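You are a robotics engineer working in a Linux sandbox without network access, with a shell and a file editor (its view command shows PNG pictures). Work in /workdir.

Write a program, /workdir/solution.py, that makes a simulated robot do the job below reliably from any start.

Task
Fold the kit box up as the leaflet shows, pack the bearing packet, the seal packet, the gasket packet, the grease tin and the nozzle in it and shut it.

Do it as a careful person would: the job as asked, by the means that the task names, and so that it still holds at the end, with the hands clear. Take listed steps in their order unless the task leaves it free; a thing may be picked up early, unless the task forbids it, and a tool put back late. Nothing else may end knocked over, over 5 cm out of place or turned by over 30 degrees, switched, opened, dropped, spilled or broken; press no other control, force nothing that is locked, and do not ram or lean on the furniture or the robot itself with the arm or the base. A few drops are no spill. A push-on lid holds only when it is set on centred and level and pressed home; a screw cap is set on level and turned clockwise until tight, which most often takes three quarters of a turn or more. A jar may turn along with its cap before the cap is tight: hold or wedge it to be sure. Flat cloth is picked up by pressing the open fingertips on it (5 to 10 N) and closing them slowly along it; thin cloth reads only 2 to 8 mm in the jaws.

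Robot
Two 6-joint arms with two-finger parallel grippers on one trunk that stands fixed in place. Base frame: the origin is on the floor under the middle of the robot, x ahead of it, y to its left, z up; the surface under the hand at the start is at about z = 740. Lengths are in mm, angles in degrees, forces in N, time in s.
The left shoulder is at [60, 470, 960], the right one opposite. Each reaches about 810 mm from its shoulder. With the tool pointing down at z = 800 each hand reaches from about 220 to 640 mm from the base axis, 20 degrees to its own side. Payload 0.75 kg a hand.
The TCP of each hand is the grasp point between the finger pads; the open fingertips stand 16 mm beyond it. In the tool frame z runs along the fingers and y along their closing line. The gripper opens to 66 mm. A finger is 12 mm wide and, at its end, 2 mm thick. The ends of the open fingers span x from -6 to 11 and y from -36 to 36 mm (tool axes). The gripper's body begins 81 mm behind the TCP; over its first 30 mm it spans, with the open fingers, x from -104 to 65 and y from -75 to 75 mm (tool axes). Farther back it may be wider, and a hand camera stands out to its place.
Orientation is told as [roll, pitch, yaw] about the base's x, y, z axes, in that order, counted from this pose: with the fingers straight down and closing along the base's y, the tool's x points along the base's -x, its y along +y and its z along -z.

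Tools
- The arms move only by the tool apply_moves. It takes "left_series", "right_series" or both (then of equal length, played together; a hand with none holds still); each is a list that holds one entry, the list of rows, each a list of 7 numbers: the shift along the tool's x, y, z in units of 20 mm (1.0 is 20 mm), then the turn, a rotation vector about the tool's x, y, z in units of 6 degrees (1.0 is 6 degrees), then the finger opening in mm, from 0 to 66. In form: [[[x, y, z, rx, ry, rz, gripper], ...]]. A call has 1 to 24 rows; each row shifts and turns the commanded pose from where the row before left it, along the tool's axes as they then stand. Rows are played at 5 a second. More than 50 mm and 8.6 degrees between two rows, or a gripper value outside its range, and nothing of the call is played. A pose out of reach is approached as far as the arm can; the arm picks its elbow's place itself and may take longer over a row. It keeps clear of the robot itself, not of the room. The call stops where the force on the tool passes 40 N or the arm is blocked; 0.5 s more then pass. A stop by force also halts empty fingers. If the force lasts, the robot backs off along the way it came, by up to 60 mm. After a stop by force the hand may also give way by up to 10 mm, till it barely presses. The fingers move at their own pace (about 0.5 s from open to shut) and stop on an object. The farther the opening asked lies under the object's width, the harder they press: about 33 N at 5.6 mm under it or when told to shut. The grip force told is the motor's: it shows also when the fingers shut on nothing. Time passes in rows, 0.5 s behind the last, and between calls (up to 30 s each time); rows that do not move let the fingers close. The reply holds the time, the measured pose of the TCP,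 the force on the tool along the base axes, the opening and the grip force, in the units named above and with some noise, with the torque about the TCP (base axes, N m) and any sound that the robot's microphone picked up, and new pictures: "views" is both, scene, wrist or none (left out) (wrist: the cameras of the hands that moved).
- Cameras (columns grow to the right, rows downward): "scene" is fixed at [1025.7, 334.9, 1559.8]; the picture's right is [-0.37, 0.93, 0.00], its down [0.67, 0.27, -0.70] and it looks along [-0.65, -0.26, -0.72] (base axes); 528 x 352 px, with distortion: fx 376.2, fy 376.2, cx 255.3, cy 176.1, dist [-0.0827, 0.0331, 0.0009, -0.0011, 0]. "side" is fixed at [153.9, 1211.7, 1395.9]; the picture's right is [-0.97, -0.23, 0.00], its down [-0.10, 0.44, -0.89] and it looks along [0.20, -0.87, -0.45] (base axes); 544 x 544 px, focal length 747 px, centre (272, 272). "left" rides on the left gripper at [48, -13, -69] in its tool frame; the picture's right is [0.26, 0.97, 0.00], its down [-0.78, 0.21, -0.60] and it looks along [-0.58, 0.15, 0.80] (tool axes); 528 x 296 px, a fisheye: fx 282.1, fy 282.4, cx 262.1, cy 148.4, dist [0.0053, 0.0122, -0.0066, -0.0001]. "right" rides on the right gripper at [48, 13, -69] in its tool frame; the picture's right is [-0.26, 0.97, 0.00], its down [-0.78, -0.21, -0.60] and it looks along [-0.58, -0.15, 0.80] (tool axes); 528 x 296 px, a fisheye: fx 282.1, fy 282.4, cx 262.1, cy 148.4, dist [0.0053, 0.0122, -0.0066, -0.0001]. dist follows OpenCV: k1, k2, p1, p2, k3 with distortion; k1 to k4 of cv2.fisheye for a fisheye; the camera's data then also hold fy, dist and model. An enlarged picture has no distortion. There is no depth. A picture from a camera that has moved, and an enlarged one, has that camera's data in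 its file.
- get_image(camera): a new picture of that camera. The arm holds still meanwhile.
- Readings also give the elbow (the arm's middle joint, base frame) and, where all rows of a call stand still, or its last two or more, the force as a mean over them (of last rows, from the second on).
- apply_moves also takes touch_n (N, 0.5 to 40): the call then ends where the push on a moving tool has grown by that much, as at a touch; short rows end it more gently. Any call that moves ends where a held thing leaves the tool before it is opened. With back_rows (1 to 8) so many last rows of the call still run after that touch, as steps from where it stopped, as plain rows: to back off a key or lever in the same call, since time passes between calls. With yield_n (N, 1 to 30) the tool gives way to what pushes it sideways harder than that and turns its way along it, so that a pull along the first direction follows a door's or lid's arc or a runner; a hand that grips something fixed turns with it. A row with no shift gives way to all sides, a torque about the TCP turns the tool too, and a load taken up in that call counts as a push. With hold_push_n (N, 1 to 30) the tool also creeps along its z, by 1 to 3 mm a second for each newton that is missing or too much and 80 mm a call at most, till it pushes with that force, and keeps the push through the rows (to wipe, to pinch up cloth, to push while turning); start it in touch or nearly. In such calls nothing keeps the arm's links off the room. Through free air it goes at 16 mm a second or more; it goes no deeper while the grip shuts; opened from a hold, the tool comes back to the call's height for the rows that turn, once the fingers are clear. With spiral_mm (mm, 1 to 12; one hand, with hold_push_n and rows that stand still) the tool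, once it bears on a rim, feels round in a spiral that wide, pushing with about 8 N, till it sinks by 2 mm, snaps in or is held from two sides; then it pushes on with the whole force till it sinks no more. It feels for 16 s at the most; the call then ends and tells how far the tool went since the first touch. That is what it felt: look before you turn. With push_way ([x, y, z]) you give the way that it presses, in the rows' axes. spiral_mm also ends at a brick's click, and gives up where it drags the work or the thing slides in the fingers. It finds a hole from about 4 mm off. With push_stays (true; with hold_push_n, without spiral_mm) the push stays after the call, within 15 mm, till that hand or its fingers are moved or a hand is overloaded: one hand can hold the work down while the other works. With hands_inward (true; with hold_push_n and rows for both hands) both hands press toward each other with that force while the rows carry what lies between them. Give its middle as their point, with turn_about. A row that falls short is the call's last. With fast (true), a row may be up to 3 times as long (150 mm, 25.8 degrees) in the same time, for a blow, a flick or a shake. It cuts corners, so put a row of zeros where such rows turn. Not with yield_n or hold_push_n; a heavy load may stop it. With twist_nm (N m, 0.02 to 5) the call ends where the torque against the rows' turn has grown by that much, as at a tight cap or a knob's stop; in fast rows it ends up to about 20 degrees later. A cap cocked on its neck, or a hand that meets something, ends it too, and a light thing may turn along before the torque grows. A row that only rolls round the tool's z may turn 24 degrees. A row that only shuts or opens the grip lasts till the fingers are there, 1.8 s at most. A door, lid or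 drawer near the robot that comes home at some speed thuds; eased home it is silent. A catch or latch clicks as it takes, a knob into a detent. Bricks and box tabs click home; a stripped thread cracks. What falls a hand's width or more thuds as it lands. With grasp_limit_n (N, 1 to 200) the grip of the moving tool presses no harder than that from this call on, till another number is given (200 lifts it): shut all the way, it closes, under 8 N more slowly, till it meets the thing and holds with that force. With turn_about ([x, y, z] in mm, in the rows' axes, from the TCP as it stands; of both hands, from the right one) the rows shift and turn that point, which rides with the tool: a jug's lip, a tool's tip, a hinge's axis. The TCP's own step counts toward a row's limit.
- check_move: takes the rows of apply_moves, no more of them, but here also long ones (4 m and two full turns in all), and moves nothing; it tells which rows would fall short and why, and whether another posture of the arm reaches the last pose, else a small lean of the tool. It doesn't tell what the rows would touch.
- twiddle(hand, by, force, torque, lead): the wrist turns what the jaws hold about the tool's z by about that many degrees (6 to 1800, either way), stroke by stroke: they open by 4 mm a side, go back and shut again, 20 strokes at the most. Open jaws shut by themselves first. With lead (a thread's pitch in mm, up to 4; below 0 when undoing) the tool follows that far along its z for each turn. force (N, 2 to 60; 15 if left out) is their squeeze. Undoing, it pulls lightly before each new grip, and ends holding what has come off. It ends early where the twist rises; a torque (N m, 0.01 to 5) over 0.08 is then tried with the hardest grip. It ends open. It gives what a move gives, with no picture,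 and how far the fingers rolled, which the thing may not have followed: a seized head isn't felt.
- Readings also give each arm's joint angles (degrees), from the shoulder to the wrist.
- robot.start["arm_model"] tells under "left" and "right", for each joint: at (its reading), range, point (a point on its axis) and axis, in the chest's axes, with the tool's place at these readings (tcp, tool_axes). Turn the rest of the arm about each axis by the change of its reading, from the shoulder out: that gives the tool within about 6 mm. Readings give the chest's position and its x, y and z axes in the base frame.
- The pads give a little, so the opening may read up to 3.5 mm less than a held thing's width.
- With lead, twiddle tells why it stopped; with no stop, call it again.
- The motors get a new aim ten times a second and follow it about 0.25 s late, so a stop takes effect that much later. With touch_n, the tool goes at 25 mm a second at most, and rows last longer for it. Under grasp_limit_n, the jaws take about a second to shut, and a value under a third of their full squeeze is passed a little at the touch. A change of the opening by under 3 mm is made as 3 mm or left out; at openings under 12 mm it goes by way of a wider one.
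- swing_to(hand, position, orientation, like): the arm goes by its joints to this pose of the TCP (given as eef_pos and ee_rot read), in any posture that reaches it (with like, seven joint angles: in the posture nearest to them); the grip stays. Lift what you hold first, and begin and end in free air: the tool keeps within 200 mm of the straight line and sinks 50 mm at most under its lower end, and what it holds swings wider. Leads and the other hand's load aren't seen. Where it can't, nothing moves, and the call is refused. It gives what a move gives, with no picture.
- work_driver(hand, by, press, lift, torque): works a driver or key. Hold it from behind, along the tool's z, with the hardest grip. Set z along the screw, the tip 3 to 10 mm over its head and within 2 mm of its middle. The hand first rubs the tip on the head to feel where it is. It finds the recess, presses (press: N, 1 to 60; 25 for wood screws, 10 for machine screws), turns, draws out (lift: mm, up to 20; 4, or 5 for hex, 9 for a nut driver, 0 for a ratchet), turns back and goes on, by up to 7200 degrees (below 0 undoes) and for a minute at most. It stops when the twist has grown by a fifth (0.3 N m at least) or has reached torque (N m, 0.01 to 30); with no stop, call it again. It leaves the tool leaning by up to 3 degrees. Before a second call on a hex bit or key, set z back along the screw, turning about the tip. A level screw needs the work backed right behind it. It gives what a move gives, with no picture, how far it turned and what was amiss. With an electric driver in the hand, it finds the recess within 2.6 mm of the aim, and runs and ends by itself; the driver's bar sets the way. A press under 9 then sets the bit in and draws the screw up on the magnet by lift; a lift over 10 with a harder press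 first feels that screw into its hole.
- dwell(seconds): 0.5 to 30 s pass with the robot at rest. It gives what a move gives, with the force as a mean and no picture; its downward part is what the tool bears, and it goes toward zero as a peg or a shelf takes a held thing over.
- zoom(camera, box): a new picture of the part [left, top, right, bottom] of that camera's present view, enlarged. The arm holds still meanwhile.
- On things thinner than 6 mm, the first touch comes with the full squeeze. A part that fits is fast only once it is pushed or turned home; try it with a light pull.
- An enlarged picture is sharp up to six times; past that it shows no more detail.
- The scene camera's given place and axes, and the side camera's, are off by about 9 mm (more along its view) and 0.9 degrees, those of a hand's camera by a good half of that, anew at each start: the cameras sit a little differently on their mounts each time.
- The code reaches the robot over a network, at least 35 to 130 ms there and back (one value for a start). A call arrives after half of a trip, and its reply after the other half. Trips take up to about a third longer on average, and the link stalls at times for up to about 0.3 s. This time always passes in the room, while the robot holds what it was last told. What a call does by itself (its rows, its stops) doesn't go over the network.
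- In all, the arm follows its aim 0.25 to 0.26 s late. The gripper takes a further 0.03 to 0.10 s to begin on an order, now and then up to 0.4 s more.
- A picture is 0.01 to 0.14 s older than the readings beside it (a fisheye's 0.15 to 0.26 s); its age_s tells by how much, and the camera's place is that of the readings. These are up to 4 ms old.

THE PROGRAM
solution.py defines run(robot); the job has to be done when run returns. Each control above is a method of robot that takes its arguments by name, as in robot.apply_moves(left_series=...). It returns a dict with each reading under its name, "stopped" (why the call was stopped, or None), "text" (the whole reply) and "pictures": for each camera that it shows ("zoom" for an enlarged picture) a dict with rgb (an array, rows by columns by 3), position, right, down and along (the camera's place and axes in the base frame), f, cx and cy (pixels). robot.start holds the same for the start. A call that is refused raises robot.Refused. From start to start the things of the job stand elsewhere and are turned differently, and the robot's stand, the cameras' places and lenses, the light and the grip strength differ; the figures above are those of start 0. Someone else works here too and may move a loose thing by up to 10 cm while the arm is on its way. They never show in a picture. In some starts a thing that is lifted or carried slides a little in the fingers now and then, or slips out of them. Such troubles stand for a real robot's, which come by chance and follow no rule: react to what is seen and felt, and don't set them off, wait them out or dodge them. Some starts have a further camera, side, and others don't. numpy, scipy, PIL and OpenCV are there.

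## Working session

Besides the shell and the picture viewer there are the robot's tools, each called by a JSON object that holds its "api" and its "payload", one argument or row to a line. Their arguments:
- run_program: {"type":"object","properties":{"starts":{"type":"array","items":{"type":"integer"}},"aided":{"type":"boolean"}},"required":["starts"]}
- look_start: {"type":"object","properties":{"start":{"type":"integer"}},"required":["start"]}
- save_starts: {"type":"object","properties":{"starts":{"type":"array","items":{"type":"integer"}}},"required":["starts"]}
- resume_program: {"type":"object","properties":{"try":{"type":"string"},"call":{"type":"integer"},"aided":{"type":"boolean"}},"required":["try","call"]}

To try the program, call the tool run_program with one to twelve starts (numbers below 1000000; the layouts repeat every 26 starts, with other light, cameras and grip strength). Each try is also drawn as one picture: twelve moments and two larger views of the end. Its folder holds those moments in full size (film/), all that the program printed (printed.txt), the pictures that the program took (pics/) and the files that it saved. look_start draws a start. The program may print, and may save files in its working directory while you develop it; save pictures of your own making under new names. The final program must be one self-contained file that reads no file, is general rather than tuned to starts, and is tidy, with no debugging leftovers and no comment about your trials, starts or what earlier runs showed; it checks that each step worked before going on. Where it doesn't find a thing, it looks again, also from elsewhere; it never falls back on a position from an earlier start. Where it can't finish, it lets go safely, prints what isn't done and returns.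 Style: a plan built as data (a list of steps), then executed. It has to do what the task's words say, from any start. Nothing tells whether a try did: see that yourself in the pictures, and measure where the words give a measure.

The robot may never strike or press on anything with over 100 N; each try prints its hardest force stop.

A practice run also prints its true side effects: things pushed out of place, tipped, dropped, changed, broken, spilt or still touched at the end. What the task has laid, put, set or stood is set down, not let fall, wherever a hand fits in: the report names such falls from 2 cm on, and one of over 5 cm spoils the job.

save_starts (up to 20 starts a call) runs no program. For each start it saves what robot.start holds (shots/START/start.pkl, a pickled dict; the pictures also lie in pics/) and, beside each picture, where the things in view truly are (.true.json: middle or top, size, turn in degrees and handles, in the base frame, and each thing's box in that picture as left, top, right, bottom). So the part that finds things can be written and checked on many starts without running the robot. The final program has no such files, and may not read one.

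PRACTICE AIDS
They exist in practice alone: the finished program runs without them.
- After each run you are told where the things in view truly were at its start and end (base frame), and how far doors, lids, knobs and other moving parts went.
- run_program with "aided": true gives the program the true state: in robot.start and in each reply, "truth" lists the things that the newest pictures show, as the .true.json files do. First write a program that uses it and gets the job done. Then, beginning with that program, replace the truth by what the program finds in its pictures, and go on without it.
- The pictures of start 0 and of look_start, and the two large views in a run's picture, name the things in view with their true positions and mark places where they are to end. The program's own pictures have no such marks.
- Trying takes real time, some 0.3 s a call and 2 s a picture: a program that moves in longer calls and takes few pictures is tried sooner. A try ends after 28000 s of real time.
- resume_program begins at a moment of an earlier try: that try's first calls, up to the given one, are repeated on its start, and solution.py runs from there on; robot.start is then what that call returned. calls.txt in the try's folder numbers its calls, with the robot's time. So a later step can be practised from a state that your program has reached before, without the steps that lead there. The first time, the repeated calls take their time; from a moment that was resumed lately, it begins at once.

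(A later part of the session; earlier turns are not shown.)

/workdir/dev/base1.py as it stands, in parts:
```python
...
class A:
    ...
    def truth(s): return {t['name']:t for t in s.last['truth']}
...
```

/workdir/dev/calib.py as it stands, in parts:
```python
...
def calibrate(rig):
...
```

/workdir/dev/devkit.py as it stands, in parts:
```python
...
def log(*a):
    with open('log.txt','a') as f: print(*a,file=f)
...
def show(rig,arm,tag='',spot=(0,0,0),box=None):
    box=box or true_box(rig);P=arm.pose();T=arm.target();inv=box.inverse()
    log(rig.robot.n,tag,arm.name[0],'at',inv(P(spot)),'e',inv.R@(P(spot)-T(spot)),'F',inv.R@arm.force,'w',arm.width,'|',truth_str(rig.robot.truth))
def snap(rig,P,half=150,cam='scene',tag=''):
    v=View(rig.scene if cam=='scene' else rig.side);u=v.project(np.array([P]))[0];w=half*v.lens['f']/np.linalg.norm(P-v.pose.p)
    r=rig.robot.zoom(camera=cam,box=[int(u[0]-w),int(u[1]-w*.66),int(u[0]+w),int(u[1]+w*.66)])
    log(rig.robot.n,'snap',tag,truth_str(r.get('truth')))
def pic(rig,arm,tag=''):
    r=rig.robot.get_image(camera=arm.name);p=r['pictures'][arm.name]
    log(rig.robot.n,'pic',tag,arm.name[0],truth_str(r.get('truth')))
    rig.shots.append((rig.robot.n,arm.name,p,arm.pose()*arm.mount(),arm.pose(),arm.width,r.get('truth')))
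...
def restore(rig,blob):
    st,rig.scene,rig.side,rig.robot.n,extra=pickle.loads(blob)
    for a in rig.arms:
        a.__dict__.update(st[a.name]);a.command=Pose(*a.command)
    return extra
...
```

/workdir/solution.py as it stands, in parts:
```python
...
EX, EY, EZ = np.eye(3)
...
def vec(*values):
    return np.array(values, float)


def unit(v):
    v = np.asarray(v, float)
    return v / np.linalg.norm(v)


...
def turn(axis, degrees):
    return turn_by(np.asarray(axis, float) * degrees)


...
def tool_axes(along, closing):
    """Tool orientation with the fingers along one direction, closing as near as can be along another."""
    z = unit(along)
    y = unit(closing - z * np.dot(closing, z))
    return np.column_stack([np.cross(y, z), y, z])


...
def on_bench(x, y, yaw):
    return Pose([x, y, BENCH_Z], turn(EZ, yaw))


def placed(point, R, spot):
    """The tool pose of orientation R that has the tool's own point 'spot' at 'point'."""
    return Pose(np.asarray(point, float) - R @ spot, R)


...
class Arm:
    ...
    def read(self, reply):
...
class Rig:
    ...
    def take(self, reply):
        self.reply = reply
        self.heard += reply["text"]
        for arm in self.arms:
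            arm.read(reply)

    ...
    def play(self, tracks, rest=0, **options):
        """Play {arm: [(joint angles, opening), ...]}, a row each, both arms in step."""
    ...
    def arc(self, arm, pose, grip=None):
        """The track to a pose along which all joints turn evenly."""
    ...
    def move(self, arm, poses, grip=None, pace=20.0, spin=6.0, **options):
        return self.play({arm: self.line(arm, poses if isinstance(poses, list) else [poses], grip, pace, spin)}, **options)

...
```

```bash
cd /workdir; cat dev/core.py
```

```text
import cv2
import numpy as np
from scipy import ndimage
from scipy.optimize import least_squares
from scipy.spatial.transform import Rotation

# ---------------------------------------------------------------- geometry

EX, EY, EZ = np.eye(3)
DOWN = np.diag([-1.0, 1.0, -1.0])
MIRROR = np.diag([1.0, -1.0, 1.0])
BENCH_Z = 740.0


class Failed(Exception):
    """A step that could not be done."""


def vec(*values):
    return np.array(values, float)


def unit(v):
    v = np.asarray(v, float)
    return v / np.linalg.norm(v)


def turn_by(rotvec):
    """Rotation matrix of a rotation vector in degrees."""
    return cv2.Rodrigues(np.radians(np.asarray(rotvec, float)))[0]


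def turn(axis, degrees):
    return turn_by(np.asarray(axis, float) * degrees)


def turn_of(matrix):
    """Rotation vector in degrees of a rotation matrix."""
    return np.degrees(Rotation.from_matrix(matrix).as_rotvec())


def wrap(degrees):
    return (degrees + 180.0) % 360.0 - 180.0


def tool_axes(along, closing):
    """Tool orientation with the fingers along one direction, closing as near as can be along another."""
    z = unit(along)
    y = unit(closing - z * np.dot(closing, z))
    return np.column_stack([np.cross(y, z), y, z])


class Pose:
    """A rigid frame: origin p and axes R (columns)."""

    def __init__(self, p, R):
        self.p, self.R = np.asarray(p, float), R

    def __mul__(self, other):
        return Pose(self.p + self.R @ other.p, self.R @ other.R)

    def __call__(self, points):
        return np.asarray(points, float) @ self.R.T + self.p

    def inverse(self):
        return Pose(-self.R.T @ self.p, self.R.T)

    def shifted(self, shift):
        return Pose(self.p + shift, self.R)

    def nudged(self, six):
        """Shifted, and turned about its own origin, along the outer axes."""
        return Pose(self.p + six[:3], turn_by(six[3:]) @ self.R)

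    def minus(self, other):
        return np.r_[self.p - other.p, turn_of(self.R @ other.R.T)]

    def about(self, point, axis, degrees):
        R = turn(axis, degrees)
        return Pose(point + R @ (self.p - point), R @ self.R)


def on_bench(x, y, yaw):
    return Pose([x, y, BENCH_Z], turn(EZ, yaw))


def placed(point, R, spot):
    """The tool pose of orientation R that has the tool's own point 'spot' at 'point'."""
    return Pose(np.asarray(point, float) - R @ spot, R)


# ---------------------------------------------------------------- the arms

SHOULDER = vec(60, -470, 960)
FLANGE = turn(EY, -90) @ DOWN
JOINT_LOW = vec(-170, -95, 22, -170, -100, -170)
JOINT_HIGH = vec(170, 67, 174, 170, 121, 170)
JOINT_FRICTION = vec(0.26, 0.75, 0.54, 0.27, 0.16, 0.42)
JOINT_PACE = vec(4, 4, 5, 7, 6, 7)


def forward(hand, q):
    waist = turn(EZ, q[0])
    forearm = waist @ turn(EY, q[1] + q[2] - 90)
    wrist = SHOULDER + waist @ turn(EY, q[1]) @ vec(60, 0, 300) + 300 * forearm[:, 0]
    R = forearm @ turn(EX, q[3]) @ turn(EY, q[4]) @ turn(EX, q[5]) @ FLANGE
    p = wrist + 200 * R[:, 2]
    return Pose(p, R) if hand == "right" else Pose(MIRROR @ p, MIRROR @ R @ MIRROR)


def inverse(hand, pose, near=None):
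    """Joint angles for a tool pose, the wrist as near to 'near' as can be; None out of reach."""
    p, R = (pose.p, pose.R) if hand == "right" else (MIRROR @ pose.p, MIRROR @ pose.R @ MIRROR)
    wrist = p - 200 * R[:, 2] - SHOULDER
    upper, span = np.hypot(60, 300), np.linalg.norm(wrist)
    if not 60 < span < upper + 299:
        return None
    lift = np.degrees(np.arcsin(wrist[2] / span) + np.arccos((upper**2 + span**2 - 9e4) / (2 * upper * span)))
    bend = np.degrees(np.arccos((upper**2 + 9e4 - span**2) / (600 * upper)))
    q = [np.degrees(np.arctan2(wrist[1], wrist[0])), 78.69 - lift, 191.31 - bend]
    M = (turn(EZ, q[0]) @ turn(EY, q[1] + q[2] - 90)).T @ R @ FLANGE.T
    roll, pitch, spin = np.degrees([np.arctan2(M[1, 0], -M[2, 0]), np.arccos(np.clip(M[0, 0], -1, 1)),
                                    np.arctan2(M[0, 1], M[0, 2])])
    ways = [np.r_[q, roll, pitch, spin], np.r_[q, wrap(roll + 180), -pitch, wrap(spin + 180)]]
    return min(ways, key=lambda way: abs(way[3] - (0 if near is None else near[3])))


def sag(q):
    """How far the joints hang behind their command under the arm's weight."""
    upper = 0.306 * np.sin(np.radians(q[1] + 11.3))
    fore = 0.3 * np.cos(np.radians(q[1] + q[2] - 90))
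    hand = 0.2 * forward("right", np.r_[0, q[1:]]).R[0, 2]
    return vec(0, 0.13 + 3.83 * upper + 0.59 * fore + 0.56 * hand, -0.26 + 2.93 * fore + 1.2 * hand, 0, 0, 0)


class Arm:
    """One arm: what it reads, what it has been told, and the errors that calibration has found in it."""

    def __init__(self, name):
        self.name = name
        self.sign = 1 if name == "left" else -1
        self.errors = np.zeros(18)
        self.side = np.zeros(6)
        self.trim = np.zeros(6)
        self.grip = self.width = 66.0
        self.reading = self.goal = self.command = self.force = None

    def read(self, reply):
        q = np.delete(np.array(reply[self.name + "_joint angles"], float), 2)
        told = Pose(reply[self.name + "_eef_pos"],
                    Rotation.from_euler("xyz", reply[self.name + "_ee_rot"], degrees=True).as_matrix() @ DOWN)
        here = forward(self.name, q)
        weight = vec(10, 10, 10, 20, 20, 20)
        slopes = np.column_stack([forward(self.name, q + 0.01 * e).minus(here) * 100 * weight for e in np.eye(6)])
        self.reading = q + np.linalg.solve(slopes.T @ slopes + 400 * np.eye(6), slopes.T @ (told.minus(here) * weight))
        self.width = reply[self.name + "_width"]
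        self.force = np.array(reply[self.name + "_wrist_force"], float)

    def joints(self):
        return self.reading + self.errors[:6] - self.errors[12:] * self.side

    def pose(self):
        """Where the tool truly is."""
        return forward(self.name, self.joints())

    def target(self):
        """Where the tool was last sent."""
        return forward(self.name, self.goal)

    def mount(self, errors=None):
        """The hand camera in the tool frame."""
        s = self.sign
        along = unit(vec(-0.577, 0.153 * s, 0.802))
        right = unit(np.cross(along, EZ)) * (1 if np.cross(along, EZ)[1] > 0 else -1)
        nominal = Pose([48, -13 * s, -69], np.column_stack([right, np.cross(along, right), along]))
        return nominal.nudged((self.errors if errors is None else errors)[6:12])

    def solve(self, pose, near=None):
        q = inverse(self.name, pose, self.goal if near is None else near)
        if q is None or np.any(q - self.errors[:6] < JOINT_LOW) or np.any(q - self.errors[:6] > JOINT_HIGH):
            return None
        return q

    def rows_to(self, q, grip):
        """Rows that bring the joints truly to q: the command leads by the sag, the play and the friction."""
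        self.side = np.clip(self.side + (q - self.goal) / 0.06, -1, 1)
        self.goal, self.grip = q, grip
        lead = (JOINT_FRICTION + self.errors[12:]) * self.side - sag(q) + self.trim
        aim = forward(self.name, q - self.errors[:6] + lead)
        shift, spin = aim.p - self.command.p, turn_of(self.command.R.T @ aim.R)
        count = max(1, int(np.ceil(max(np.linalg.norm(shift) / 49, np.linalg.norm(spin) / 8.5))))
        rows = []
        for i in range(count):
            axes = self.command.R @ turn_by(spin * i / count)
            rows.append([float(v) for v in np.r_[axes.T @ shift / count / 20, spin / count / 6, grip]])
        self.command = aim
        return rows


class Rig:
    """Both arms, moved in true coordinates."""

    def __init__(self, robot):
        self.robot = robot
        self.left, self.right = self.arms = Arm("left"), Arm("right")
        self.heard = ""
        self.take(robot.start)

    def take(self, reply):
        self.reply = reply
        self.heard += reply["text"]
        for arm in self.arms:
            arm.read(reply)

    def swing(self, arm, pose):
        """Go through free air to a pose; this also fixes the command, which rows can only shift."""
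        q = arm.solve(pose, np.zeros(6))
        before = arm.joints()
        arm.command = forward(arm.name, q - arm.errors[:6] - sag(q))
        orientation = Rotation.from_matrix(arm.command.R @ DOWN).as_euler("xyz", degrees=True)
        self.take(self.robot.swing_to(hand=arm.name, position=arm.command.p.tolist(), orientation=orientation.tolist(),
                                      like=np.insert(q, 2, 0).tolist()))
        arm.side, arm.trim = np.sign(q - before), np.zeros(6)
        arm.goal = arm.joints()

    def play(self, tracks, rest=0, **options):
        """Play {arm: [(joint angles, opening), ...]}, a row each, both arms in step."""
        series = {arm: [] for arm in tracks}
        for i in range(max(map(len, tracks.values())) + rest):
            steps = {arm: arm.rows_to(*track[min(i, len(track) - 1)]) for arm, track in tracks.items()}
            for arm, rows in steps.items():
                series[arm] += rows + [[0.0] * 6 + [arm.grip]] * (max(map(len, steps.values())) - len(rows))
        for i in range(0, len(next(iter(series.values()))), 24):
            self.take(self.robot.apply_moves(**{arm.name + "_series": [rows[i:i + 24]] for arm, rows in series.items()},
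                                             **options))
            if self.reply["stopped"]:
                for arm in tracks:
                    arm.goal = arm.joints()
                    arm.command = forward(arm.name, arm.reading - sag(arm.goal))
                return False
        return True

    def line(self, arm, poses, grip=None, pace=20.0, spin=6.0):
        """The track along straight lines through poses, at so many mm and degrees a row."""
        track, here, q = [], arm.target(), arm.goal
        grips = grip if isinstance(grip, list) else [arm.grip if grip is None else grip] * len(poses)
        for pose, opening in zip(poses, grips):
            step = pose.minus(here)
            count = max(1, int(np.ceil(max(np.linalg.norm(step[:3]) / pace, np.linalg.norm(step[3:]) / spin) - 0.01)))
            for i in range(1, count + 1):
                q = arm.solve(here.nudged(step * i / count), q)
                if q is None:
                    raise Failed(f"the {arm.name} hand can't reach {pose.p.round()}")
                track.append((q, float(opening)))
            here = pose
        return track

    def arc(self, arm, pose, grip=None):
        """The track to a pose along which all joints turn evenly."""
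        q = arm.solve(pose, np.zeros(6))
        if q is None:
            raise Failed(f"the {arm.name} hand can't reach {pose.p.round()}")
        shares = np.linspace(0, 1, 13)
        way = [forward(arm.name, arm.goal + (q - arm.goal) * share) for share in shares]
        steps = np.array([b.minus(a) for a, b in zip(way, way[1:])])
        count = int(np.ceil(max(np.max(np.abs(q - arm.goal) / JOINT_PACE), 12 * np.linalg.norm(steps[:, :3], axis=1).max() / 38,
                                12 * np.linalg.norm(steps[:, 3:], axis=1).max() / 7.5, 1)))
        arm.trim = np.zeros(6)
        return [(arm.goal + (q - arm.goal) * i / count, arm.grip if grip is None else float(grip)) for i in range(1, count + 1)]

    def move(self, arm, poses, grip=None, pace=20.0, spin=6.0, **options):
        return self.play({arm: self.line(arm, poses if isinstance(poses, list) else [poses], grip, pace, spin)}, **options)

    def travel(self, arm, pose, grip=None, rest=0):
        return self.play({arm: self.arc(arm, pose, grip)}, rest)

    def settle(self, arm, within=0.8):
        """In free air, take out what the joints still miss of their goal."""
        for _ in range(3):
            if np.linalg.norm(arm.pose().p - arm.target().p) < within:
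                return
            miss = arm.goal - arm.reading - arm.errors[:6] + arm.errors[12:] * arm.side
            goal, arm.goal = arm.goal, arm.goal - miss
            arm.trim += np.where(np.abs(miss) > 0.12, miss, miss * (miss * arm.side > 0))
            arm.goal = np.where(np.abs(miss) > 0.12, arm.goal, goal)
            self.play({arm: [(goal, arm.grip)]}, rest=1)
```

```bash
cd /workdir; cat dev/vision.py
```

```text
# ---------------------------------------------------------------- cameras

class View:
    """A picture with its camera's lens and pose."""

    def __init__(self, picture, pose=None):
        self.rgb = picture["rgb"]
        self.lens = {key: picture.get(key) for key in ("f", "fy", "cx", "cy", "dist", "model")}
        self.pose = pose or Pose(picture["position"], np.column_stack([picture[k] for k in ("right", "down", "along")]))

    def project(self, points, pose=None):
        pose, lens = pose or self.pose, self.lens
        x, y, z = np.moveaxis((points - pose.p) @ pose.R, -1, 0)
        k = lens["dist"]
        if lens["model"] == "fisheye":
            radius = np.hypot(x, y) + 1e-9
            angle = np.minimum(np.arctan2(radius, z), 1.6)
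            scale = angle * (1 + k[0] * angle**2 + k[1] * angle**4 + k[2] * angle**6 + k[3] * angle**8) / radius
            x, y = x * scale, y * scale
        else:
            x, y = x / np.maximum(z, 1), y / np.maximum(z, 1)
            if k is not None:
                r2 = np.minimum(x * x + y * y, 2)
                scale = 1 + k[0] * r2 + k[1] * r2**2 + k[4] * r2**3
                x, y = (x * scale + 2 * k[2] * x * y + k[3] * (r2 + 2 * x * x),
                        y * scale + k[2] * (r2 + 2 * y * y) + 2 * k[3] * x * y)
        return np.stack([lens["cx"] + lens["f"] * x, lens["cy"] + (lens["fy"] or lens["f"]) * y], -1)


def sample(image, pixels, outside=None):
    """The image's values at an array of pixels."""
    grid = np.clip(pixels, -1e4, 1e4).astype("f4").reshape(len(pixels), -1, 2)
    border = {"borderMode": cv2.BORDER_REPLICATE} if outside is None else {"borderValue": (outside,) * 3}
    return cv2.remap(image, grid, None, cv2.INTER_LINEAR, **border).reshape(pixels.shape[:-1] + image.shape[2:])


def peaks(response, offsets, reach):
    """For each row of edge responses the offset and the height of its best peak, near ones preferred."""
    k = np.clip(np.argmax(response * np.exp(-0.5 * (offsets / reach) ** 2), 1), 1, len(offsets) - 2)
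    before, at, after = (response[np.arange(len(k)), k + d] for d in (-1, 0, 1))
    shift = np.clip(0.5 * (before - after) / np.minimum(before - 2 * at + after, -1e-6), -1, 1)
    return offsets[k] + shift * (offsets[1] - offsets[0]), at * (before > 0) * (after > 0)


def normals(view, points, ahead, pose):
    """Pixels of edge points, and the unit normals there (to the right of the way ahead)."""
    pixels = view.project(points, pose)
    way = view.project(ahead, pose) - pixels
    way /= np.linalg.norm(way, axis=1, keepdims=True) + 1e-9
    return pixels, np.column_stack([-way[:, 1], way[:, 0]])


def refine(error, start, prior, weights, scale, steps):
    """Robust Gauss-Newton from 'start' with the prior information 'prior' about zero; gives the data's information too."""
    x = start
    for _ in range(3):
        miss = error(x)
        slopes = np.column_stack([(error(x + e) - miss) / e.sum() for e in np.diag(steps)])
        weight = weights / (1 + (miss / scale) ** 2) / scale**2
        information = slopes.T @ (slopes * weight[:, None])
        x = x - np.linalg.solve(information + prior, slopes.T @ (weight * miss) + prior @ x)
    return x, information, error(x)


def finger_edges(width):
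    """Points along the fingertips' outline in the tool frame, and points a little farther along it."""
    points, ahead = [], []
    for s in (-1, 1):
        y = s * (width / 2 - 0.15)
        for a, b, count in (((14.1, y + s * 15.25, -14), (8.15, y + s * 2, 16), 14), ((8.15, y, 16), (-1.6, y, 16), 5),
                            ((-1.6, y, 16), (-16.2, y + s * 4.1, -24), 12)):
            way = vec(*b) - a
            points += [a + way * share for share in np.linspace(0.12, 0.88, count)]
            ahead += [p + 0.01 * s * way for p in points[-count:]]
    return np.array(points), np.array(ahead)


def fit_fingers(view, mount, width):
    """The camera's offset from 'mount' that lays the fingertips' outline on the picture, with its information."""
    points, ahead = finger_edges(width)
    light = cv2.GaussianBlur(view.rgb.max(2).astype("f4"), (0, 0), 0.8)
    soft = cv2.GaussianBlur(np.minimum(light, 130), (0, 0), 2.5)
    tries = [np.r_[mount.R @ (a, b, c), 0, 0, 0] for a in np.arange(-12, 13, 2.0) for b in np.arange(-12, 13, 2.0)
             for c in np.arange(-28, 29, 4.0)]

    def contrast(x):
        pixels, normal = normals(view, points, ahead, mount.nudged(x))
        return np.mean(sample(soft, pixels + 3 * normal) - sample(soft, pixels - 3 * normal))

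    x = max(tries, key=contrast)
    prior = np.diag(vec(15, 15, 15, 0.6, 0.6, 0.6) ** -2)
    for reach in (12, 6, 3, 3):
        pixels, normal = normals(view, points, ahead, mount.nudged(x))
        offsets = np.arange(-reach, reach + 0.1, 0.5)
        profile = sample(light, pixels[:, None] + offsets[:, None] * normal[:, None])
        shift, height = peaks(ndimage.gaussian_filter1d(profile, 2, axis=1, order=1), offsets, reach)
        found = pixels + shift[:, None] * normal
        x, information, miss = refine(lambda y: np.sum((view.project(points, mount.nudged(y)) - found) * normal, 1),
                                      x, prior, height > 4, reach / 4, [0.05] * 6)
    return x, information, np.mean((np.abs(miss) < 1) & (height > 4))


# ---------------------------------------------------------------- the flat blank

OUTLINE = [[(0, 180), (30, 180), (32, 183), (63, 183), (65, 180), (80.7, 180), (83, 135.3), (83, 128.5), (87.7, 128.5)],
           [(89.6, 128.5), (89.6, 137.7), (121.5, 137.7), (131.5, 118), (131.5, 78.5), (133.2, 78.5), (133.2, -78.7), (131.5, -78.7),
            (131.5, -113), (121.5, -132.7), (89.6, -132.7)],
           [(90, -137), (100.5, -146.5), (111, -160), (121, -178), (121, -260.6), (82.3, -275.3), (82.3, -282.6),
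            (77, -282.6), (65.7, -321.5), (0, -321.5)]]
CUTS = [[(87.7, 128.5), (87.7, 84)], [(89.6, 84), (89.6, 128.5)], [(89.6, -132.7), (89.6, -84)], [(86.5, -84), (86.5, -129)],
        [(29.2, 72.5), (65.8, 72.5), (65.8, 77.2), (29.2, 77.2), (29.2, 72.5)]]


def blank_edges(lines):
    points, ahead = [], []
    for line in lines:
        for a, b in zip(line, line[1:]):
            way = vec(*b, 3) - vec(*a, 3)
            count = int(np.linalg.norm(way) / 4)
            for share in (np.arange(count) + 0.5) / max(count, 1):
                p = vec(*a, 3) + way * share
                points += [p, p * (-1, 1, 1)]
                ahead += [p - 0.5 * unit(way), (p + 0.5 * unit(way)) * (-1, 1, 1)]
    return np.array(points), np.array(ahead)


def dark_mask(rgb):
    dark = (cv2.GaussianBlur(rgb.max(2), (0, 0), 1) < 55).astype("u1")
    return cv2.dilate(cv2.morphologyEx(dark, cv2.MORPH_OPEN, np.ones((7, 7), "u1")), np.ones((9, 9), "u1"))


def fit_blank(view, camera, doubt):
    """The camera's pose in the flat blank's frame, starting from 'camera', with its information and the edge points found."""
    brown = cv2.GaussianBlur(view.rgb[..., 0].astype("f4") - view.rgb[..., 2], (0, 0), 0.7)
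    brown /= np.percentile(brown, 92)
    hidden = dark_mask(view.rgb).astype("f4")
    x, prior = np.zeros(6), np.diag(doubt**-2.0)
    for reach, blur in ((50, 3), (35, 3), (20, 2), (12, 1.5), (8, 1), (4, 0.7), (3, 0.7), (3, 0.7)):
        points, ahead = blank_edges(OUTLINE + (CUTS if reach < 10 else []))
        pixels, normal = normals(view, points, ahead, camera.nudged(x))
        offsets = np.arange(-reach, reach + 0.1, 0.5)
        grid = pixels[:, None] + offsets[:, None] * normal[:, None]
        response = -5 * blur * ndimage.gaussian_filter1d(sample(brown, grid), 2 * blur, axis=1, order=1)
        shift, height = peaks(response * (sample(hidden, grid, 1) == 0), offsets, reach)
        found = pixels + shift[:, None] * normal
        x, information, miss = refine(lambda y: np.sum((view.project(points, camera.nudged(y)) - found) * normal, 1),
                                      x, prior, height > 0.25, reach / 4, [0.05] * 6)
    good = (height > 0.25) & (np.abs(miss) < 1.2)
    return camera.nudged(x), information, good.sum(), good.sum() / max(1, np.sum(sample(hidden, pixels, 1) == 0))


def find_blank(views):
    """The flat blank's place and turn from fixed cameras, and how well its shape fits there."""
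    step = 3.0
    xs, ys = np.meshgrid(np.arange(0, 950, step), np.arange(-700, 700, step), indexing="ij")
    votes = 0
    for view in views:
        top = sample(view.rgb, view.project(np.dstack([xs, ys, xs * 0 + BENCH_Z + 2])), 0).astype("f4")
        red, green, blue = np.moveaxis(top, -1, 0)
        votes = votes + 1.0 * ((red > 1.05 * green) & (red > 1.3 * blue) & (red > 70)) - 1.0 * ((green > 1.08 * red) & (green > 60))
    half = np.array(sum(OUTLINE, []), float)
    shape = np.vstack([half, half[::-1] * (-1, 1)]) + (0, 70)
    best = (-1,)
    for yaw in range(-180, 180, 3):
        inside = np.zeros((201, 201), "u1")
        cv2.fillPoly(inside, [np.round((shape @ turn(EZ, yaw)[:2, :2].T)[:, ::-1] / step * 8 + 800).astype("i4")], 1, shift=3)
        rim = cv2.dilate(inside, np.ones((13, 13), "u1")) - inside
        kernel = inside.astype("f4") - rim
        score = cv2.filter2D(votes.astype("f4"), -1, kernel, borderType=cv2.BORDER_CONSTANT) / np.abs(kernel).sum()
        i, j = np.unravel_index(np.argmax(score), score.shape)
        if score[i, j] > best[0]:
            best = (score[i, j], vec(xs[i, j], ys[i, j], 0) + turn(EZ, yaw) @ vec(0, 70, 0), yaw)
    return vec(best[1][0], best[1][1], best[2]), best[0] / len(views)


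# ---------------------------------------------------------------- calibration

ERROR_DOUBT = vec(1.2, 1, 1, 3, 2.5, 4, 10, 10, 10, 0.6, 0.6, 0.6, 0.08, 0.1, 0.15, 0.2, 0.2, 0.3)
ERROR_MEAN = np.r_[np.zeros(12), 0.06, 0.03, 0.1, 0.12, 0.1, 0.35]
LOOK_SLOP = vec(0.8, 0.8, 0.8, 0.2, 0.2, 0.2)


def whitener(information, slop):
    return np.linalg.cholesky(np.linalg.inv(np.linalg.inv(information + 1e-4 * np.eye(len(slop))) + np.diag(slop**2))).T


def solve_errors(arms, place, looks, fingers):
    """Both arms' joint offsets, camera mounts and play, and the blank's place, from all looks at the blank so far."""
    def misses(x):
        errors = dict(zip(arms, x[3:].reshape(2, 18)))
        parts = [(x[:3] - place) / (40, 40, 10)] + [(errors[arm] - ERROR_MEAN) / ERROR_DOUBT for arm in arms]
        parts += [white @ (errors[arm][6:12] - offset) for arm, offset, white in fingers]
        from_bench = on_bench(*x[:3]).inverse()
        for arm, reading, side, camera, white in looks:
            e = errors[arm]
            parts.append(white @ (from_bench * forward(arm.name, reading + e[:6] - e[12:] * side) * arm.mount(e)).minus(camera))
        return np.concatenate(parts)

    fit = least_squares(misses, np.r_[place, arms[0].errors, arms[1].errors], loss="soft_l1", f_scale=2, max_nfev=8)
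    for arm, errors in zip(arms, fit.x[3:].reshape(2, 18)):
        arm.errors = errors
    return fit.x[:3], fit.fun[-6 * len(looks):].reshape(-1, 6)
```

```bash
cd /workdir; cat dev/calib.py dev/devkit.py dev/build.sh tmp/e.py tmp/mont.py
```

```text
def rest_pose(arm):
    return Pose([290, 400 * arm.sign, 960], DOWN)


def look_pose(arm, point, distance, heading, slant, roll=0.0):
    """A tool pose whose camera sees 'point' above the fingertips, from 'distance' away."""
    R = turn(EZ, heading) @ turn(EY, slant) @ turn(EX, roll) @ DOWN
    mount = arm.mount()
    return Pose(point - R @ (mount.p + distance * mount.R @ unit(vec(0, -0.1, 1))), R)


CALIBRATION_LOOKS = [(0, 0, 300, 0), (-55, -10, 260, 12), (-110, -5, 240, -10), (-150, -25, 230, 15), (-60, -25, 215, -20),
                     (20, -15, 230, 10)]


def calibrate(rig):
    for arm in rig.arms:
        rig.swing(arm, rest_pose(arm))
    place, score = find_blank([View(rig.robot.get_image(camera="scene")["pictures"]["scene"])])
    log("blank", place, score)
    looks, fingers = [], []
    for arm in rig.arms:
        for k, (heading, slant, distance, roll) in enumerate(CALIBRATION_LOOKS):
            box = on_bench(*place)
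            point = max((box(vec(0, y, 0)) for y in (20, -130)), key=lambda p: p[1] * arm.sign)
            for tilt in range(0, 60, 5):
                pose = look_pose(arm, point, distance, heading * arm.sign, slant, roll * arm.sign)
                pose = pose.about(point, np.cross(EZ, unit((point - vec(60, 470 * arm.sign, 0)) * (1, 1, 0))), -tilt)
                if arm.solve(pose, np.zeros(6)) is not None:
                    break
            rig.travel(arm, pose, 66, rest=1)
            view = View(rig.robot.get_image(camera=arm.name)["pictures"][arm.name])
            if k == 0:
                offset, information, share = fit_fingers(view, arm.mount(np.zeros(18)), arm.width)
                fingers.append((arm, offset, whitener(information, vec(0.3, 0.3, 0.3, 0.1, 0.1, 0.1))))
                arm.errors[6:12] = offset
                log("fingers", offset, share)
            doubt = vec(15, 15, 15, 4, 4, 4) / (1 + k)**0.5
            camera, information, count, share = fit_blank(view, box.inverse() * arm.pose() * arm.mount(), doubt)
            log("look", k, tilt, pose.p, count, round(share, 2), camera.minus(box.inverse() * arm.pose() * arm.mount()), "track", arm.pose().minus(pose))
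            if count > 60 and share > 0.5:
                looks.append((arm, arm.reading, arm.side, camera, whitener(information, LOOK_SLOP)))
                place, misses = solve_errors(rig.arms, place, looks, fingers)
        rig.travel(arm, rest_pose(arm))
        log(arm.name, place, arm.errors.round(2).tolist(), misses.std())
    return place


# ---------------------------------------------------------------- DEV ONLY
import pickle, time, os
np.set_printoptions(precision=1, suppress=True, linewidth=220)
def log(*a):
    with open('log.txt','a') as f: print(*a,file=f)
SHORT={'left side':'LS','right side':'RS','left front ear':'LFE','right front ear':'RFE','left back ear':'LBE','right back ear':'RBE','front wall':'FW','wall top':'WT','inner wall':'IW','back wall':'BW','lid':'LID','left lid wing':'LW','right lid wing':'RW','lid flap':'FL'}
def truth_str(tr):
    o=[]
    for t in tr or []:
        if t['name']=='kit box': o.insert(0,f"box{[int(v) for v in t['centre']]} y{wrap(t['yaw']+180):.0f} t{t['tilt']}")
        elif 'now' in t and abs(t['now'])>=1: o.append(f"{SHORT[t['name'][8:]]}={t['now']:.0f}")
    return ' '.join(o[:1]+sorted(o[1:]))
class Spy:
    """wraps the robot, counts calls, keeps replies"""
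    def __init__(s,robot): s.r=robot;s.start=robot.start;s.Refused=robot.Refused;s.n=0;s.calls=[];s.truth=robot.start.get('truth')
    def __getattr__(s,name):
        def f(**kw):
            r=getattr(s.r,name)(**kw);s.n+=1;s.truth=r.get('truth',s.truth)
            s.calls.append((name,kw,{k:v for k,v in r.items() if k!='pictures'}))
            if name in('apply_moves','swing_to','dwell'):
                ex=[x for x in r['text'].split('\n') if not x.startswith(('left_','right_','chest','t:','left joints','right joints'))]
                if ex or r['stopped']: log('   !!',s.n,r['stopped'] or '',*[e[:170] for e in ex])
            return r
        return f
def true_box(rig):
    t={t['name']:t for t in rig.robot.truth}['kit box'];return on_bench(t['centre'][0],t['centre'][1],t['yaw']+180)
def show(rig,arm,tag='',spot=(0,0,0),box=None):
    box=box or true_box(rig);P=arm.pose();T=arm.target();inv=box.inverse()
    log(rig.robot.n,tag,arm.name[0],'at',inv(P(spot)),'e',inv.R@(P(spot)-T(spot)),'F',inv.R@arm.force,'w',arm.width,'|',truth_str(rig.robot.truth))
def snap(rig,P,half=150,cam='scene',tag=''):
    v=View(rig.scene if cam=='scene' else rig.side);u=v.project(np.array([P]))[0];w=half*v.lens['f']/np.linalg.norm(P-v.pose.p)
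    r=rig.robot.zoom(camera=cam,box=[int(u[0]-w),int(u[1]-w*.66),int(u[0]+w),int(u[1]+w*.66)])
    log(rig.robot.n,'snap',tag,truth_str(r.get('truth')))
def pic(rig,arm,tag=''):
    r=rig.robot.get_image(camera=arm.name);p=r['pictures'][arm.name]
    log(rig.robot.n,'pic',tag,arm.name[0],truth_str(r.get('truth')))
    rig.shots.append((rig.robot.n,arm.name,p,arm.pose()*arm.mount(),arm.pose(),arm.width,r.get('truth')))
def checkpoint(rig,name,extra=None):
    rig.take(rig.robot.dwell(seconds=0.5))
    st={a.name:{k:((v.p,v.R) if isinstance(v,Pose) else v) for k,v in a.__dict__.items()} for a in rig.arms}
    pickle.dump((st,rig.scene,rig.side,rig.robot.n,extra),open(f'ck_{name}.pkl','wb'));log('CHECKPOINT',name,'call',rig.robot.n)
def restore(rig,blob):
    st,rig.scene,rig.side,rig.robot.n,extra=pickle.loads(blob)
    for a in rig.arms:
        a.__dict__.update(st[a.name]);a.command=Pose(*a.command)
    return extra
def dev_rig(robot):
    rig=Rig(Spy(robot));rig.shots=[]
    rig.scene=robot.start['pictures'].get('scene');rig.side=robot.start['pictures'].get('side');return rig
def finish(rig):
    pickle.dump(rig.robot.calls,open('calls.pkl','wb'))
    pickle.dump([(n,h,p,(c.p,c.R),(t.p,t.R),w,tr) for n,h,p,c,t,w,tr in rig.shots],open('shots.pkl','wb'))
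def run(robot):
    rig=dev_rig(robot)
    try: experiment(rig)
    except Exception:
        import traceback;log(traceback.format_exc())
    finish(rig)
#!/bin/bash
cd /workdir; cat dev/core.py dev/vision.py dev/calib.py dev/devkit.py "$@" > solution.py; python3 -m py_compile solution.py
def experiment(rig):
    log(os.getcwd(),os.path.exists('/workdir/NOTES.md'))
    t=time.process_time()
    place=calibrate(rig)
    log(place,truth_str(rig.robot.truth),time.process_time()-t)
    checkpoint(rig,'cal',place)
import sys,cv2,numpy as np
out=sys.argv[1]; nc=int(sys.argv[2]); sc=float(sys.argv[3]); fs=sys.argv[4:]
ims=[]
for f in fs:
    im=cv2.imread(f)
    if sc<0: im=im[::-1,::-1].copy()
    im=cv2.resize(im,None,fx=abs(sc),fy=abs(sc),interpolation=cv2.INTER_AREA if abs(sc)<1 else cv2.INTER_CUBIC)
    cv2.putText(im,f.split('/')[-1][:-4],(3,12),0,0.45,(0,255,255),1)
    ims.append(im)
H=max(i.shape[0] for i in ims);W=max(i.shape[1] for i in ims)
nr=(len(ims)+nc-1)//nc
M=np.zeros((nr*H,nc*W,3),np.uint8)
for k,im in enumerate(ims):
    M[k//nc*H:k//nc*H+im.shape[0],k%nc*W:k%nc*W+im.shape[1]]=im
cv2.imwrite(out,M)
```

{"api": "run_program", "payload": {
  "starts": [0,3],
  "aided": true
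}}

```text
start 0: the program ran to its end; ended at 61 s after 31 calls; force stops 0; side effects: none; picture: runs/009_start0/film.png
truly, at the start (base frame, mm): kit box middle [395.0, 81.0, 741.0], turned -178.0 degrees; bearing packet middle [542.0, 337.0, 754.0], turned 144.0 degrees; kit box inside top [395.0, 80.0, 743.0], turned -178.0 degrees; seal packet middle [380.0, 363.0, 753.0], turned 2.0 degrees; gasket packet middle [480.0, 474.0, 749.0], turned 61.0 degrees; grease tin middle [295.0, -305.0, 751.0], turned -36.0 degrees; nozzle middle [463.0, -413.0, 755.0], turned -95.0 degrees; kit box back wall middle [398.0, -24.0, 741.0], turned to -0.0 degrees (shut 90.0, open 0.0); kit box right back ear middle [288.0, -26.0, 741.0], turned to 0.0 degrees (shut 90.0, open 0.0); kit box lid middle [401.0, -124.0, 741.0], turned to 0.0 degrees (shut 90.0, open 0.0); kit box right lid wing middle [301.0, -130.0, 741.0], turned to 0.0 degrees (shut 90.0, open 0.0); kit box inner wall middle [391.0, 240.0, 741.0], turned to 0.0 degrees (shut 90.0, open 0.0); kit box right side middle [285.0, 78.0, 741.0], turned to 0.0 degrees (shut 90.0, open 0.0); kit box wall top middle [392.0, 213.0, 741.0], turned to -0.0 degrees (shut 90.0, open 0.0); kit box left back ear middle [508.0, -20.0, 741.0], turned to 0.0 degrees (shut 90.0, open 0.0); kit box front wall middle [392.0, 187.0, 741.0], turned to -0.0 degrees (shut 90.0, open 0.0)
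truly, at the end (base frame, mm): kit box middle [395.0, 81.0, 741.0], turned -178.0 degrees; bearing packet middle [542.0, 337.0, 754.0], turned 144.0 degrees; kit box inside top [395.0, 80.0, 743.0], turned -178.0 degrees; seal packet middle [380.0, 363.0, 753.0], turned 2.0 degrees; gasket packet middle [480.0, 474.0, 749.0], turned 61.0 degrees; grease tin middle [295.0, -305.0, 751.0], turned -36.0 degrees; nozzle middle [463.0, -413.0, 755.0], turned -95.0 degrees; kit box inner wall middle [391.0, 240.0, 741.0], turned to 0.0 degrees (shut 90.0, open 0.0); kit box wall top middle [392.0, 213.0, 741.0], turned to -0.0 degrees (shut 90.0, open 0.0); kit box lid flap middle [404.0, -219.0, 741.0], turned to 0.0 degrees (shut 90.0, open 0.0); kit box right front ear middle [282.0, 186.0, 741.0], turned to -0.0 degrees (shut 90.0, open 0.0); kit box front wall middle [392.0, 187.0, 741.0], turned to -0.0 degrees (shut 90.0, open 0.0); kit box right lid wing middle [301.0, -130.0, 741.0], turned to 0.0 degrees (shut 90.0, open 0.0); kit box left front ear middle [502.0, 192.0, 741.0], turned to -0.0 degrees (shut 90.0, open 0.0); kit box lid middle [401.0, -124.0, 741.0], turned to 0.0 degrees (shut 90.0, open 0.0); kit box right side middle [285.0, 78.0, 741.0], turned to 0.0 degrees (shut 90.0, open 0.0)
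truly, parts that move: kit box back wall turns from 90 (shut) to 0 (open) degrees: -0 at the start, -0 to -0 on the way, -0 at the end; kit box right back ear turns from 90 (shut) to 0 (open) degrees: 0 at the start, 0 to 0 on the way, 0 at the end; kit box lid turns from 90 (shut) to 0 (open) degrees: 0 at the start, 0 to 0 on the way, 0 at the end; kit box right lid wing turns from 90 (shut) to 0 (open) degrees: 0 at the start, 0 to 0 on the way, 0 at the end; kit box inner wall turns from 90 (shut) to 0 (open) degrees: 0 at the start, 0 to 0 on the way, 0 at the end; kit box right side turns from 90 (shut) to 0 (open) degrees: 0 at the start, 0 to 0 on the way, 0 at the end; kit box wall top turns from 90 (shut) to 0 (open) degrees: -0 at the start, -0 to -0 on the way, -0 at the end; kit box left back ear turns from 90 (shut) to 0 (open) degrees: 0 at the start, 0 to 0 on the way, 0 at the end

start 3: the program ran to its end; ended at 62 s after 31 calls; force stops 0; side effects: none; picture: runs/009_start3/film.png
truly, at the start (base frame, mm): kit box middle [424.0, 19.0, 741.0], turned -178.0 degrees; bearing packet middle [369.0, 285.0, 754.0], turned 129.0 degrees; kit box inside top [424.0, 18.0, 743.0], turned -178.0 degrees; seal packet middle [592.0, 396.0, 753.0], turned -67.0 degrees; gasket packet middle [522.0, 373.0, 749.0], turned -116.0 degrees; grease tin middle [415.0, -393.0, 751.0], turned -133.0 degrees; nozzle middle [500.0, -419.0, 755.0], turned 162.0 degrees; kit box inner wall middle [419.0, 178.0, 741.0], turned to 0.0 degrees (shut 90.0, open 0.0); kit box wall top middle [420.0, 151.0, 741.0], turned to -0.0 degrees (shut 90.0, open 0.0); kit box front wall middle [421.0, 125.0, 741.0], turned to -0.0 degrees (shut 90.0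, open 0.0); kit box right front ear middle [311.0, 124.0, 741.0], turned to -0.0 degrees (shut 90.0, open 0.0); kit box left front ear middle [531.0, 130.0, 741.0], turned to -0.0 degrees (shut 90.0, open 0.0); kit box right back ear middle [317.0, -88.0, 741.0], turned to 0.0 degrees (shut 90.0, open 0.0); kit box right lid wing middle [330.0, -192.0, 741.0], turned to 0.0 degrees (shut 90.0, open 0.0); kit box right side middle [314.0, 16.0, 741.0], turned to 0.0 degrees (shut 90.0, open 0.0); kit box back wall middle [427.0, -86.0, 741.0], turned to -0.0 degrees (shut 90.0, open 0.0)
truly, at the end (base frame, mm): kit box middle [424.0, 19.0, 741.0], turned -178.0 degrees; bearing packet middle [369.0, 285.0, 754.0], turned 129.0 degrees; kit box inside top [424.0, 18.0, 743.0], turned -178.0 degrees; seal packet middle [592.0, 396.0, 753.0], turned -67.0 degrees; gasket packet middle [522.0, 373.0, 749.0], turned -116.0 degrees; grease tin middle [415.0, -393.0, 751.0], turned -133.0 degrees; nozzle middle [500.0, -419.0, 755.0], turned 162.0 degrees; kit box lid flap middle [432.0, -281.0, 741.0], turned to 0.0 degrees (shut 90.0, open 0.0); kit box right lid wing middle [330.0, -192.0, 741.0], turned to 0.0 degrees (shut 90.0, open 0.0); kit box lid middle [430.0, -186.0, 741.0], turned to 0.0 degrees (shut 90.0, open 0.0); kit box inner wall middle [419.0, 178.0, 741.0], turned to 0.0 degrees (shut 90.0, open 0.0); kit box right front ear middle [311.0, 124.0, 741.0], turned to -0.0 degrees (shut 90.0, open 0.0); kit box wall top middle [420.0, 151.0, 741.0], turned to -0.0 degrees (shut 90.0, open 0.0); kit box front wall middle [421.0, 125.0, 741.0], turned to -0.0 degrees (shut 90.0, open 0.0); kit box right back ear middle [317.0, -88.0, 741.0], turned to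 0.0 degrees (shut 90.0, open 0.0); kit box left lid wing middle [530.0, -186.0, 741.0], turned to 0.0 degrees (shut 90.0, open 0.0)
truly, parts that move: kit box inner wall turns from 90 (shut) to 0 (open) degrees: 0 at the start, 0 to 0 on the way, 0 at the end; kit box wall top turns from 90 (shut) to 0 (open) degrees: -0 at the start, -0 to -0 on the way, -0 at the end; kit box front wall turns from 90 (shut) to 0 (open) degrees: -0 at the start, -0 to -0 on the way, -0 at the end; kit box right front ear turns from 90 (shut) to 0 (open) degrees: -0 at the start, -0 to -0 on the way, -0 at the end; kit box left front ear turns from 90 (shut) to 0 (open) degrees: -0 at the start, -0 to -0 on the way, -0 at the end; kit box right back ear turns from 90 (shut) to 0 (open) degrees: 0 at the start, 0 to 0 on the way, 0 at the end; kit box right lid wing turns from 90 (shut) to 0 (open) degrees: 0 at the start, 0 to 0 on the way, 0 at the end; kit box right side turns from 90 (shut) to 0 (open) degrees: 0 at the start, 0 to 0 on the way, 0 at the end
```

View /workdir/start0/pics/000_scene.png

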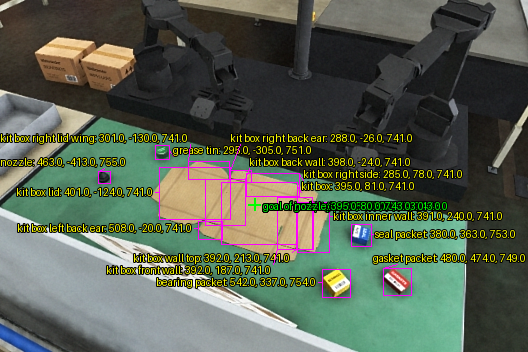

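```bash
cd /workdir; for s in 0 3; do cat runs/009_start$s/log.txt; ls runs/009_start$s; done
```

```text
/workdir/runs/009_start0 True
blank [408. 102.   0.] 0.8942718
fingers [ 3.9  3.7 -2.2 -0.5  0.2 -0.4] 1.0
look 0 0 [306.9  95.5 928.3] 190 0.81 [20.9 31.7  2.   2.6  2.7 -0.1] track [-1.4  0.1 -3.   0.   0.5  0.1]
look 1 0 [302.6 169.2 868.7] 233 0.83 [ 1.9  1.8 -0.6 -1.4  0.7 -0.6] track [ 0.1 -0.1 -1.5  0.1 -0.1 -0.4]
look 2 0 [431.8 195.3 870.5] 256 0.87 [ 0.7 -5.   0.4  0.  -0.6 -0.1] track [-0.2  0.6 -1.2 -0.1  0.1  0. ]
look 3 0 [465.7 219.3 818.9] 285 0.88 [-0.6 -0.3 -0.1  0.   0.  -0.1] track [ 0.5  1.6 -1.1  0.3  0.1 -0.1]
look 4 0 [349.7 193.4 820.3] 214 0.84 [-0.2 -0.8  0.2 -0.1  0.   0.1] track [-1.  -0.1 -0.2  0.1  0.2  0. ]
look 5 0 [310.8  25.3 840.2] 163 0.76 [-0.4  1.5 -0.7  0.1 -0.2 -0. ] track [-0.3 -0.8  0.1 -0.1  0.1  0. ]
left [381.1  78.4   1.3] [-0.0, -0.07, 0.13, 0.92, 3.46, 1.0, 3.76, 3.74, -2.07, -0.54, 0.19, -0.44, 0.03, 0.06, 0.12, -0.01, 0.11, 0.12] 0.35968263034699877
fingers [-2.   1.7  3.5  0.  -0.4 -0. ] 1.0
look 0 0 [283.  -25.  928.3] 243 0.83 [-11.5  -0.6   0.6  -1.   -0.2  -1.7] track [-1.2  1.9 -1.5 -0.5  0.   0.1]
look 1 0 [ 280.2 -111.   871.6] 200 0.74 [-1.4 -0.9  1.7 -0.3  0.3  0.5] track [-0.2 -1.7 -0.2 -0.1 -0.2 -0.2]
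look 2 0 [ 426.3 -127.5  873. ] 201 0.68 [-1.4 -3.8 -1.2  0.3 -0.2 -0.2] track [ 0.2 -0.  -0.4  0.2  0.1 -0.2]
look 3 0 [ 467.6 -146.7  821.4] 236 0.74 [-0.2 -0.8 -0.5 -0.2  0.  -0. ] track [-0.1  0.6 -1.8  0.  -0.1 -0. ]
look 4 0 [ 364.2 -151.8  818.3] 198 0.7 [-0.5  0.4 -0.9  0.   0.1 -0.1] track [ 0.1 -0.7 -0.8 -0.4 -0.2 -0. ]
look 5 0 [311.6  22.9 843.8] 181 0.85 [-1.6 -0.1 -0.   0.1 -0.2  0.3] track [ 0.2  0.9  0.9  0.2  0.1 -0.1]
right [387.6  83.5   2.3] [0.58, -0.13, 0.14, -0.61, 0.67, 1.19, -1.96, 1.5, 3.3, -0.11, -0.42, -0.09, 0.0, -0.0, 0.05, 0.04, 0.1, 0.03] 0.4872607396370413
[387.6  83.5   2.3] box[395, 81, 741] y2 t0 4.516828678
CHECKPOINT cal call 31
calls.pkl
calls.txt
ck_cal.pkl
film
film.png
log.txt
pics
printed.txt
shots.pkl
solution.py
/workdir/runs/009_start3 True
blank [426.  12.   0.] 0.39862955
fingers [ 1.9 -4.4 -3.1 -0.5 -0.  -0.1] 1.0
look 0 0 [324.9   5.5 928.3] 248 0.78 [ 1.6 -3.6  2.5 -1.4  0.5  0.8] track [-3.6  0.1 -1.9  0.4 -0.2 -0.3]
look 1 0 [324.9  87.5 867.4] 224 0.84 [ 3.3 -0.3 -1.1 -0.5 -0.1 -0.8] track [ 0.9  0.5  0.2  0.1 -0.1 -0.2]
look 2 0 [458.  105.7 867.6] 266 0.78 [-0.1 -4.1 -0.   0.2  0.1  0.3] track [ 1.9  0.4  0.6  0.1 -0.1  0.1]
look 3 0 [493.7 130.  818.8] 265 0.87 [-0.5 -0.  -0.7 -0.1  0.3 -0.1] track [ 0.7  1.  -1.1  0.3 -0.2 -0.1]
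look 4 0 [398.1 134.3 815.1] 211 0.85 [-1.7 -1.4 -0.2  0.1  0.1  0.1] track [ 0.2  0.5 -0.6  0.2  0.2 -0.1]
look 5 5 [342.5 -22.2 839.5] 157 0.71 [-0.9  0.6 -0.1  0.  -0.1  0. ] track [-0.6 -0.6  0.7 -0.4 -0.1  0.1]
left [424.6  16.7   1.4] [0.0, -0.13, 0.03, 0.89, -0.76, 2.2, 1.8, -4.05, -3.12, -0.37, -0.01, 0.01, 0.04, 0.08, 0.1, -0.03, 0.04, 0.11] 0.4194943273683813
fingers [-14.4  -7.5  16.9  -0.1   0.1   0.1] 1.0
look 0 0 [326.6 -86.7 928.3] 202 0.86 [ 1.4 -1.6 -0.3 -0.9 -0.1 -0.9] track [ 0.6  2.4 -1.6 -0.3  0.   0.1]
look 1 0 [ 305.  -176.9  882.5] 218 0.7 [ 0.2 -0.6  0.8 -0.3  0.1  0.7] track [-0.7 -0.3 -0.6 -0.   0.1 -0.1]
look 2 0 [ 461.6 -205.9  888.2] 212 0.67 [-0.1 -1.3 -0.2  0.1 -0.2 -0.2] track [ 0.2  0.3 -1.1 -0.1  0.3  0.1]
look 3 0 [ 508.7 -231.4  827.7] 220 0.73 [-0.3 -1.4 -0.3 -0.  -0.3 -0.2] track [-0.1 -1.4 -1.3 -0.2 -0.1 -0.2]
look 4 0 [ 388.2 -230.5  829.4] 205 0.61 [ 0.1  0.1 -0.4  0.1  0.2 -0.2] track [-0.7  0.2  0.3 -0.2  0.1 -0.3]
look 5 0 [339.  -27.8 853.7] 173 0.86 [-0.6  0.2 -0.9 -0.1 -0.2  0.1] track [ 0.2  1.5  0.9  0.3 -0.2 -0.1]
right [425.1  17.1   1.4] [-0.17, 0.19, -0.22, -0.62, 0.59, 0.58, -14.37, -7.48, 16.72, -0.11, 0.24, 0.13, 0.02, 0.03, 0.09, 0.03, 0.09, 0.01] 0.3899541319003867
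[425.1  17.1   1.4] box[424, 19, 741] y2 t0 4.778238628
CHECKPOINT cal call 31
calls.pkl
calls.txt
ck_cal.pkl
film
film.png
log.txt
pics
printed.txt
shots.pkl
solution.py
```

```bash
cd /workdir
cat >> dev/devkit.py <<'E'
def resume(rig,path):
    return restore(rig,open('/workdir/runs/'+path,'rb').read())
def lean(toward,deg):
    """fingers' direction: down, pointing by deg toward a horizontal direction"""
    return unit(np.asarray(toward,float))*np.sin(np.radians(deg))-EZ*np.cos(np.radians(deg))
E
cat > tmp/e.py <<'E'
def experiment(rig):
    place=resume(rig,'009_start0/ck_cal.pkl');box=on_bench(*place)
    L,R=rig.left,rig.right
    # hold with right on back wall
    Rr=box.R@tool_axes(lean(EY,25),-EX)
    log('tool x',Rr[:,0])
    tipc=vec(8,0,16)
    hp=lambda z:placed(box(vec(0,-105,z)),Rr,tipc)
    Rl=box.R@turn(EY,-10)@tool_axes(lean(-EY,15),EX)
    log('tool x',Rl[:,0])
    sp=vec(8,-33,16)
    lp=lambda x,z:placed(box(vec(x,30,z)),Rl,sp)
    rig.play({R:rig.arc(R,hp(40),0),L:rig.arc(L,lp(-139,40),66)},rest=1)
    for z in (10,5,2,-1,-4,-8):
        rig.move(R,hp(z),rest=1);show(rig,R,f'z{z}',tipc,box)
    for z in (10,4,1,-1,-3):
        rig.move(L,lp(-139,z),rest=1);show(rig,L,f'z{z}',sp,box)
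    for x in (-135,-132,-129):
        rig.move(L,lp(x,-1),rest=1);show(rig,L,f'x{x}',sp,box)
    pic(rig,L);snap(rig,box(vec(-100,0,0)))
    for a in (5,10,15,20,30,45,60,75,90):
        r=43
        rig.move(L,lp(-86.5-r*np.cos(np.radians(a)),-1+r*np.sin(np.radians(a))*.8),pace=3,rest=1);show(rig,L,f'a{a}',sp,box)
        pic(rig,L)
    snap(rig,box(vec(-100,0,0)))
    rig.move(L,lp(-125,30),pace=5,rest=1);pic(rig,L);snap(rig,box(vec(-100,0,0)))
    rig.take(rig.robot.dwell(seconds=10));snap(rig,box(vec(-100,0,0)))
E
dev/build.sh tmp/e.py
```

```text
(no output)
```

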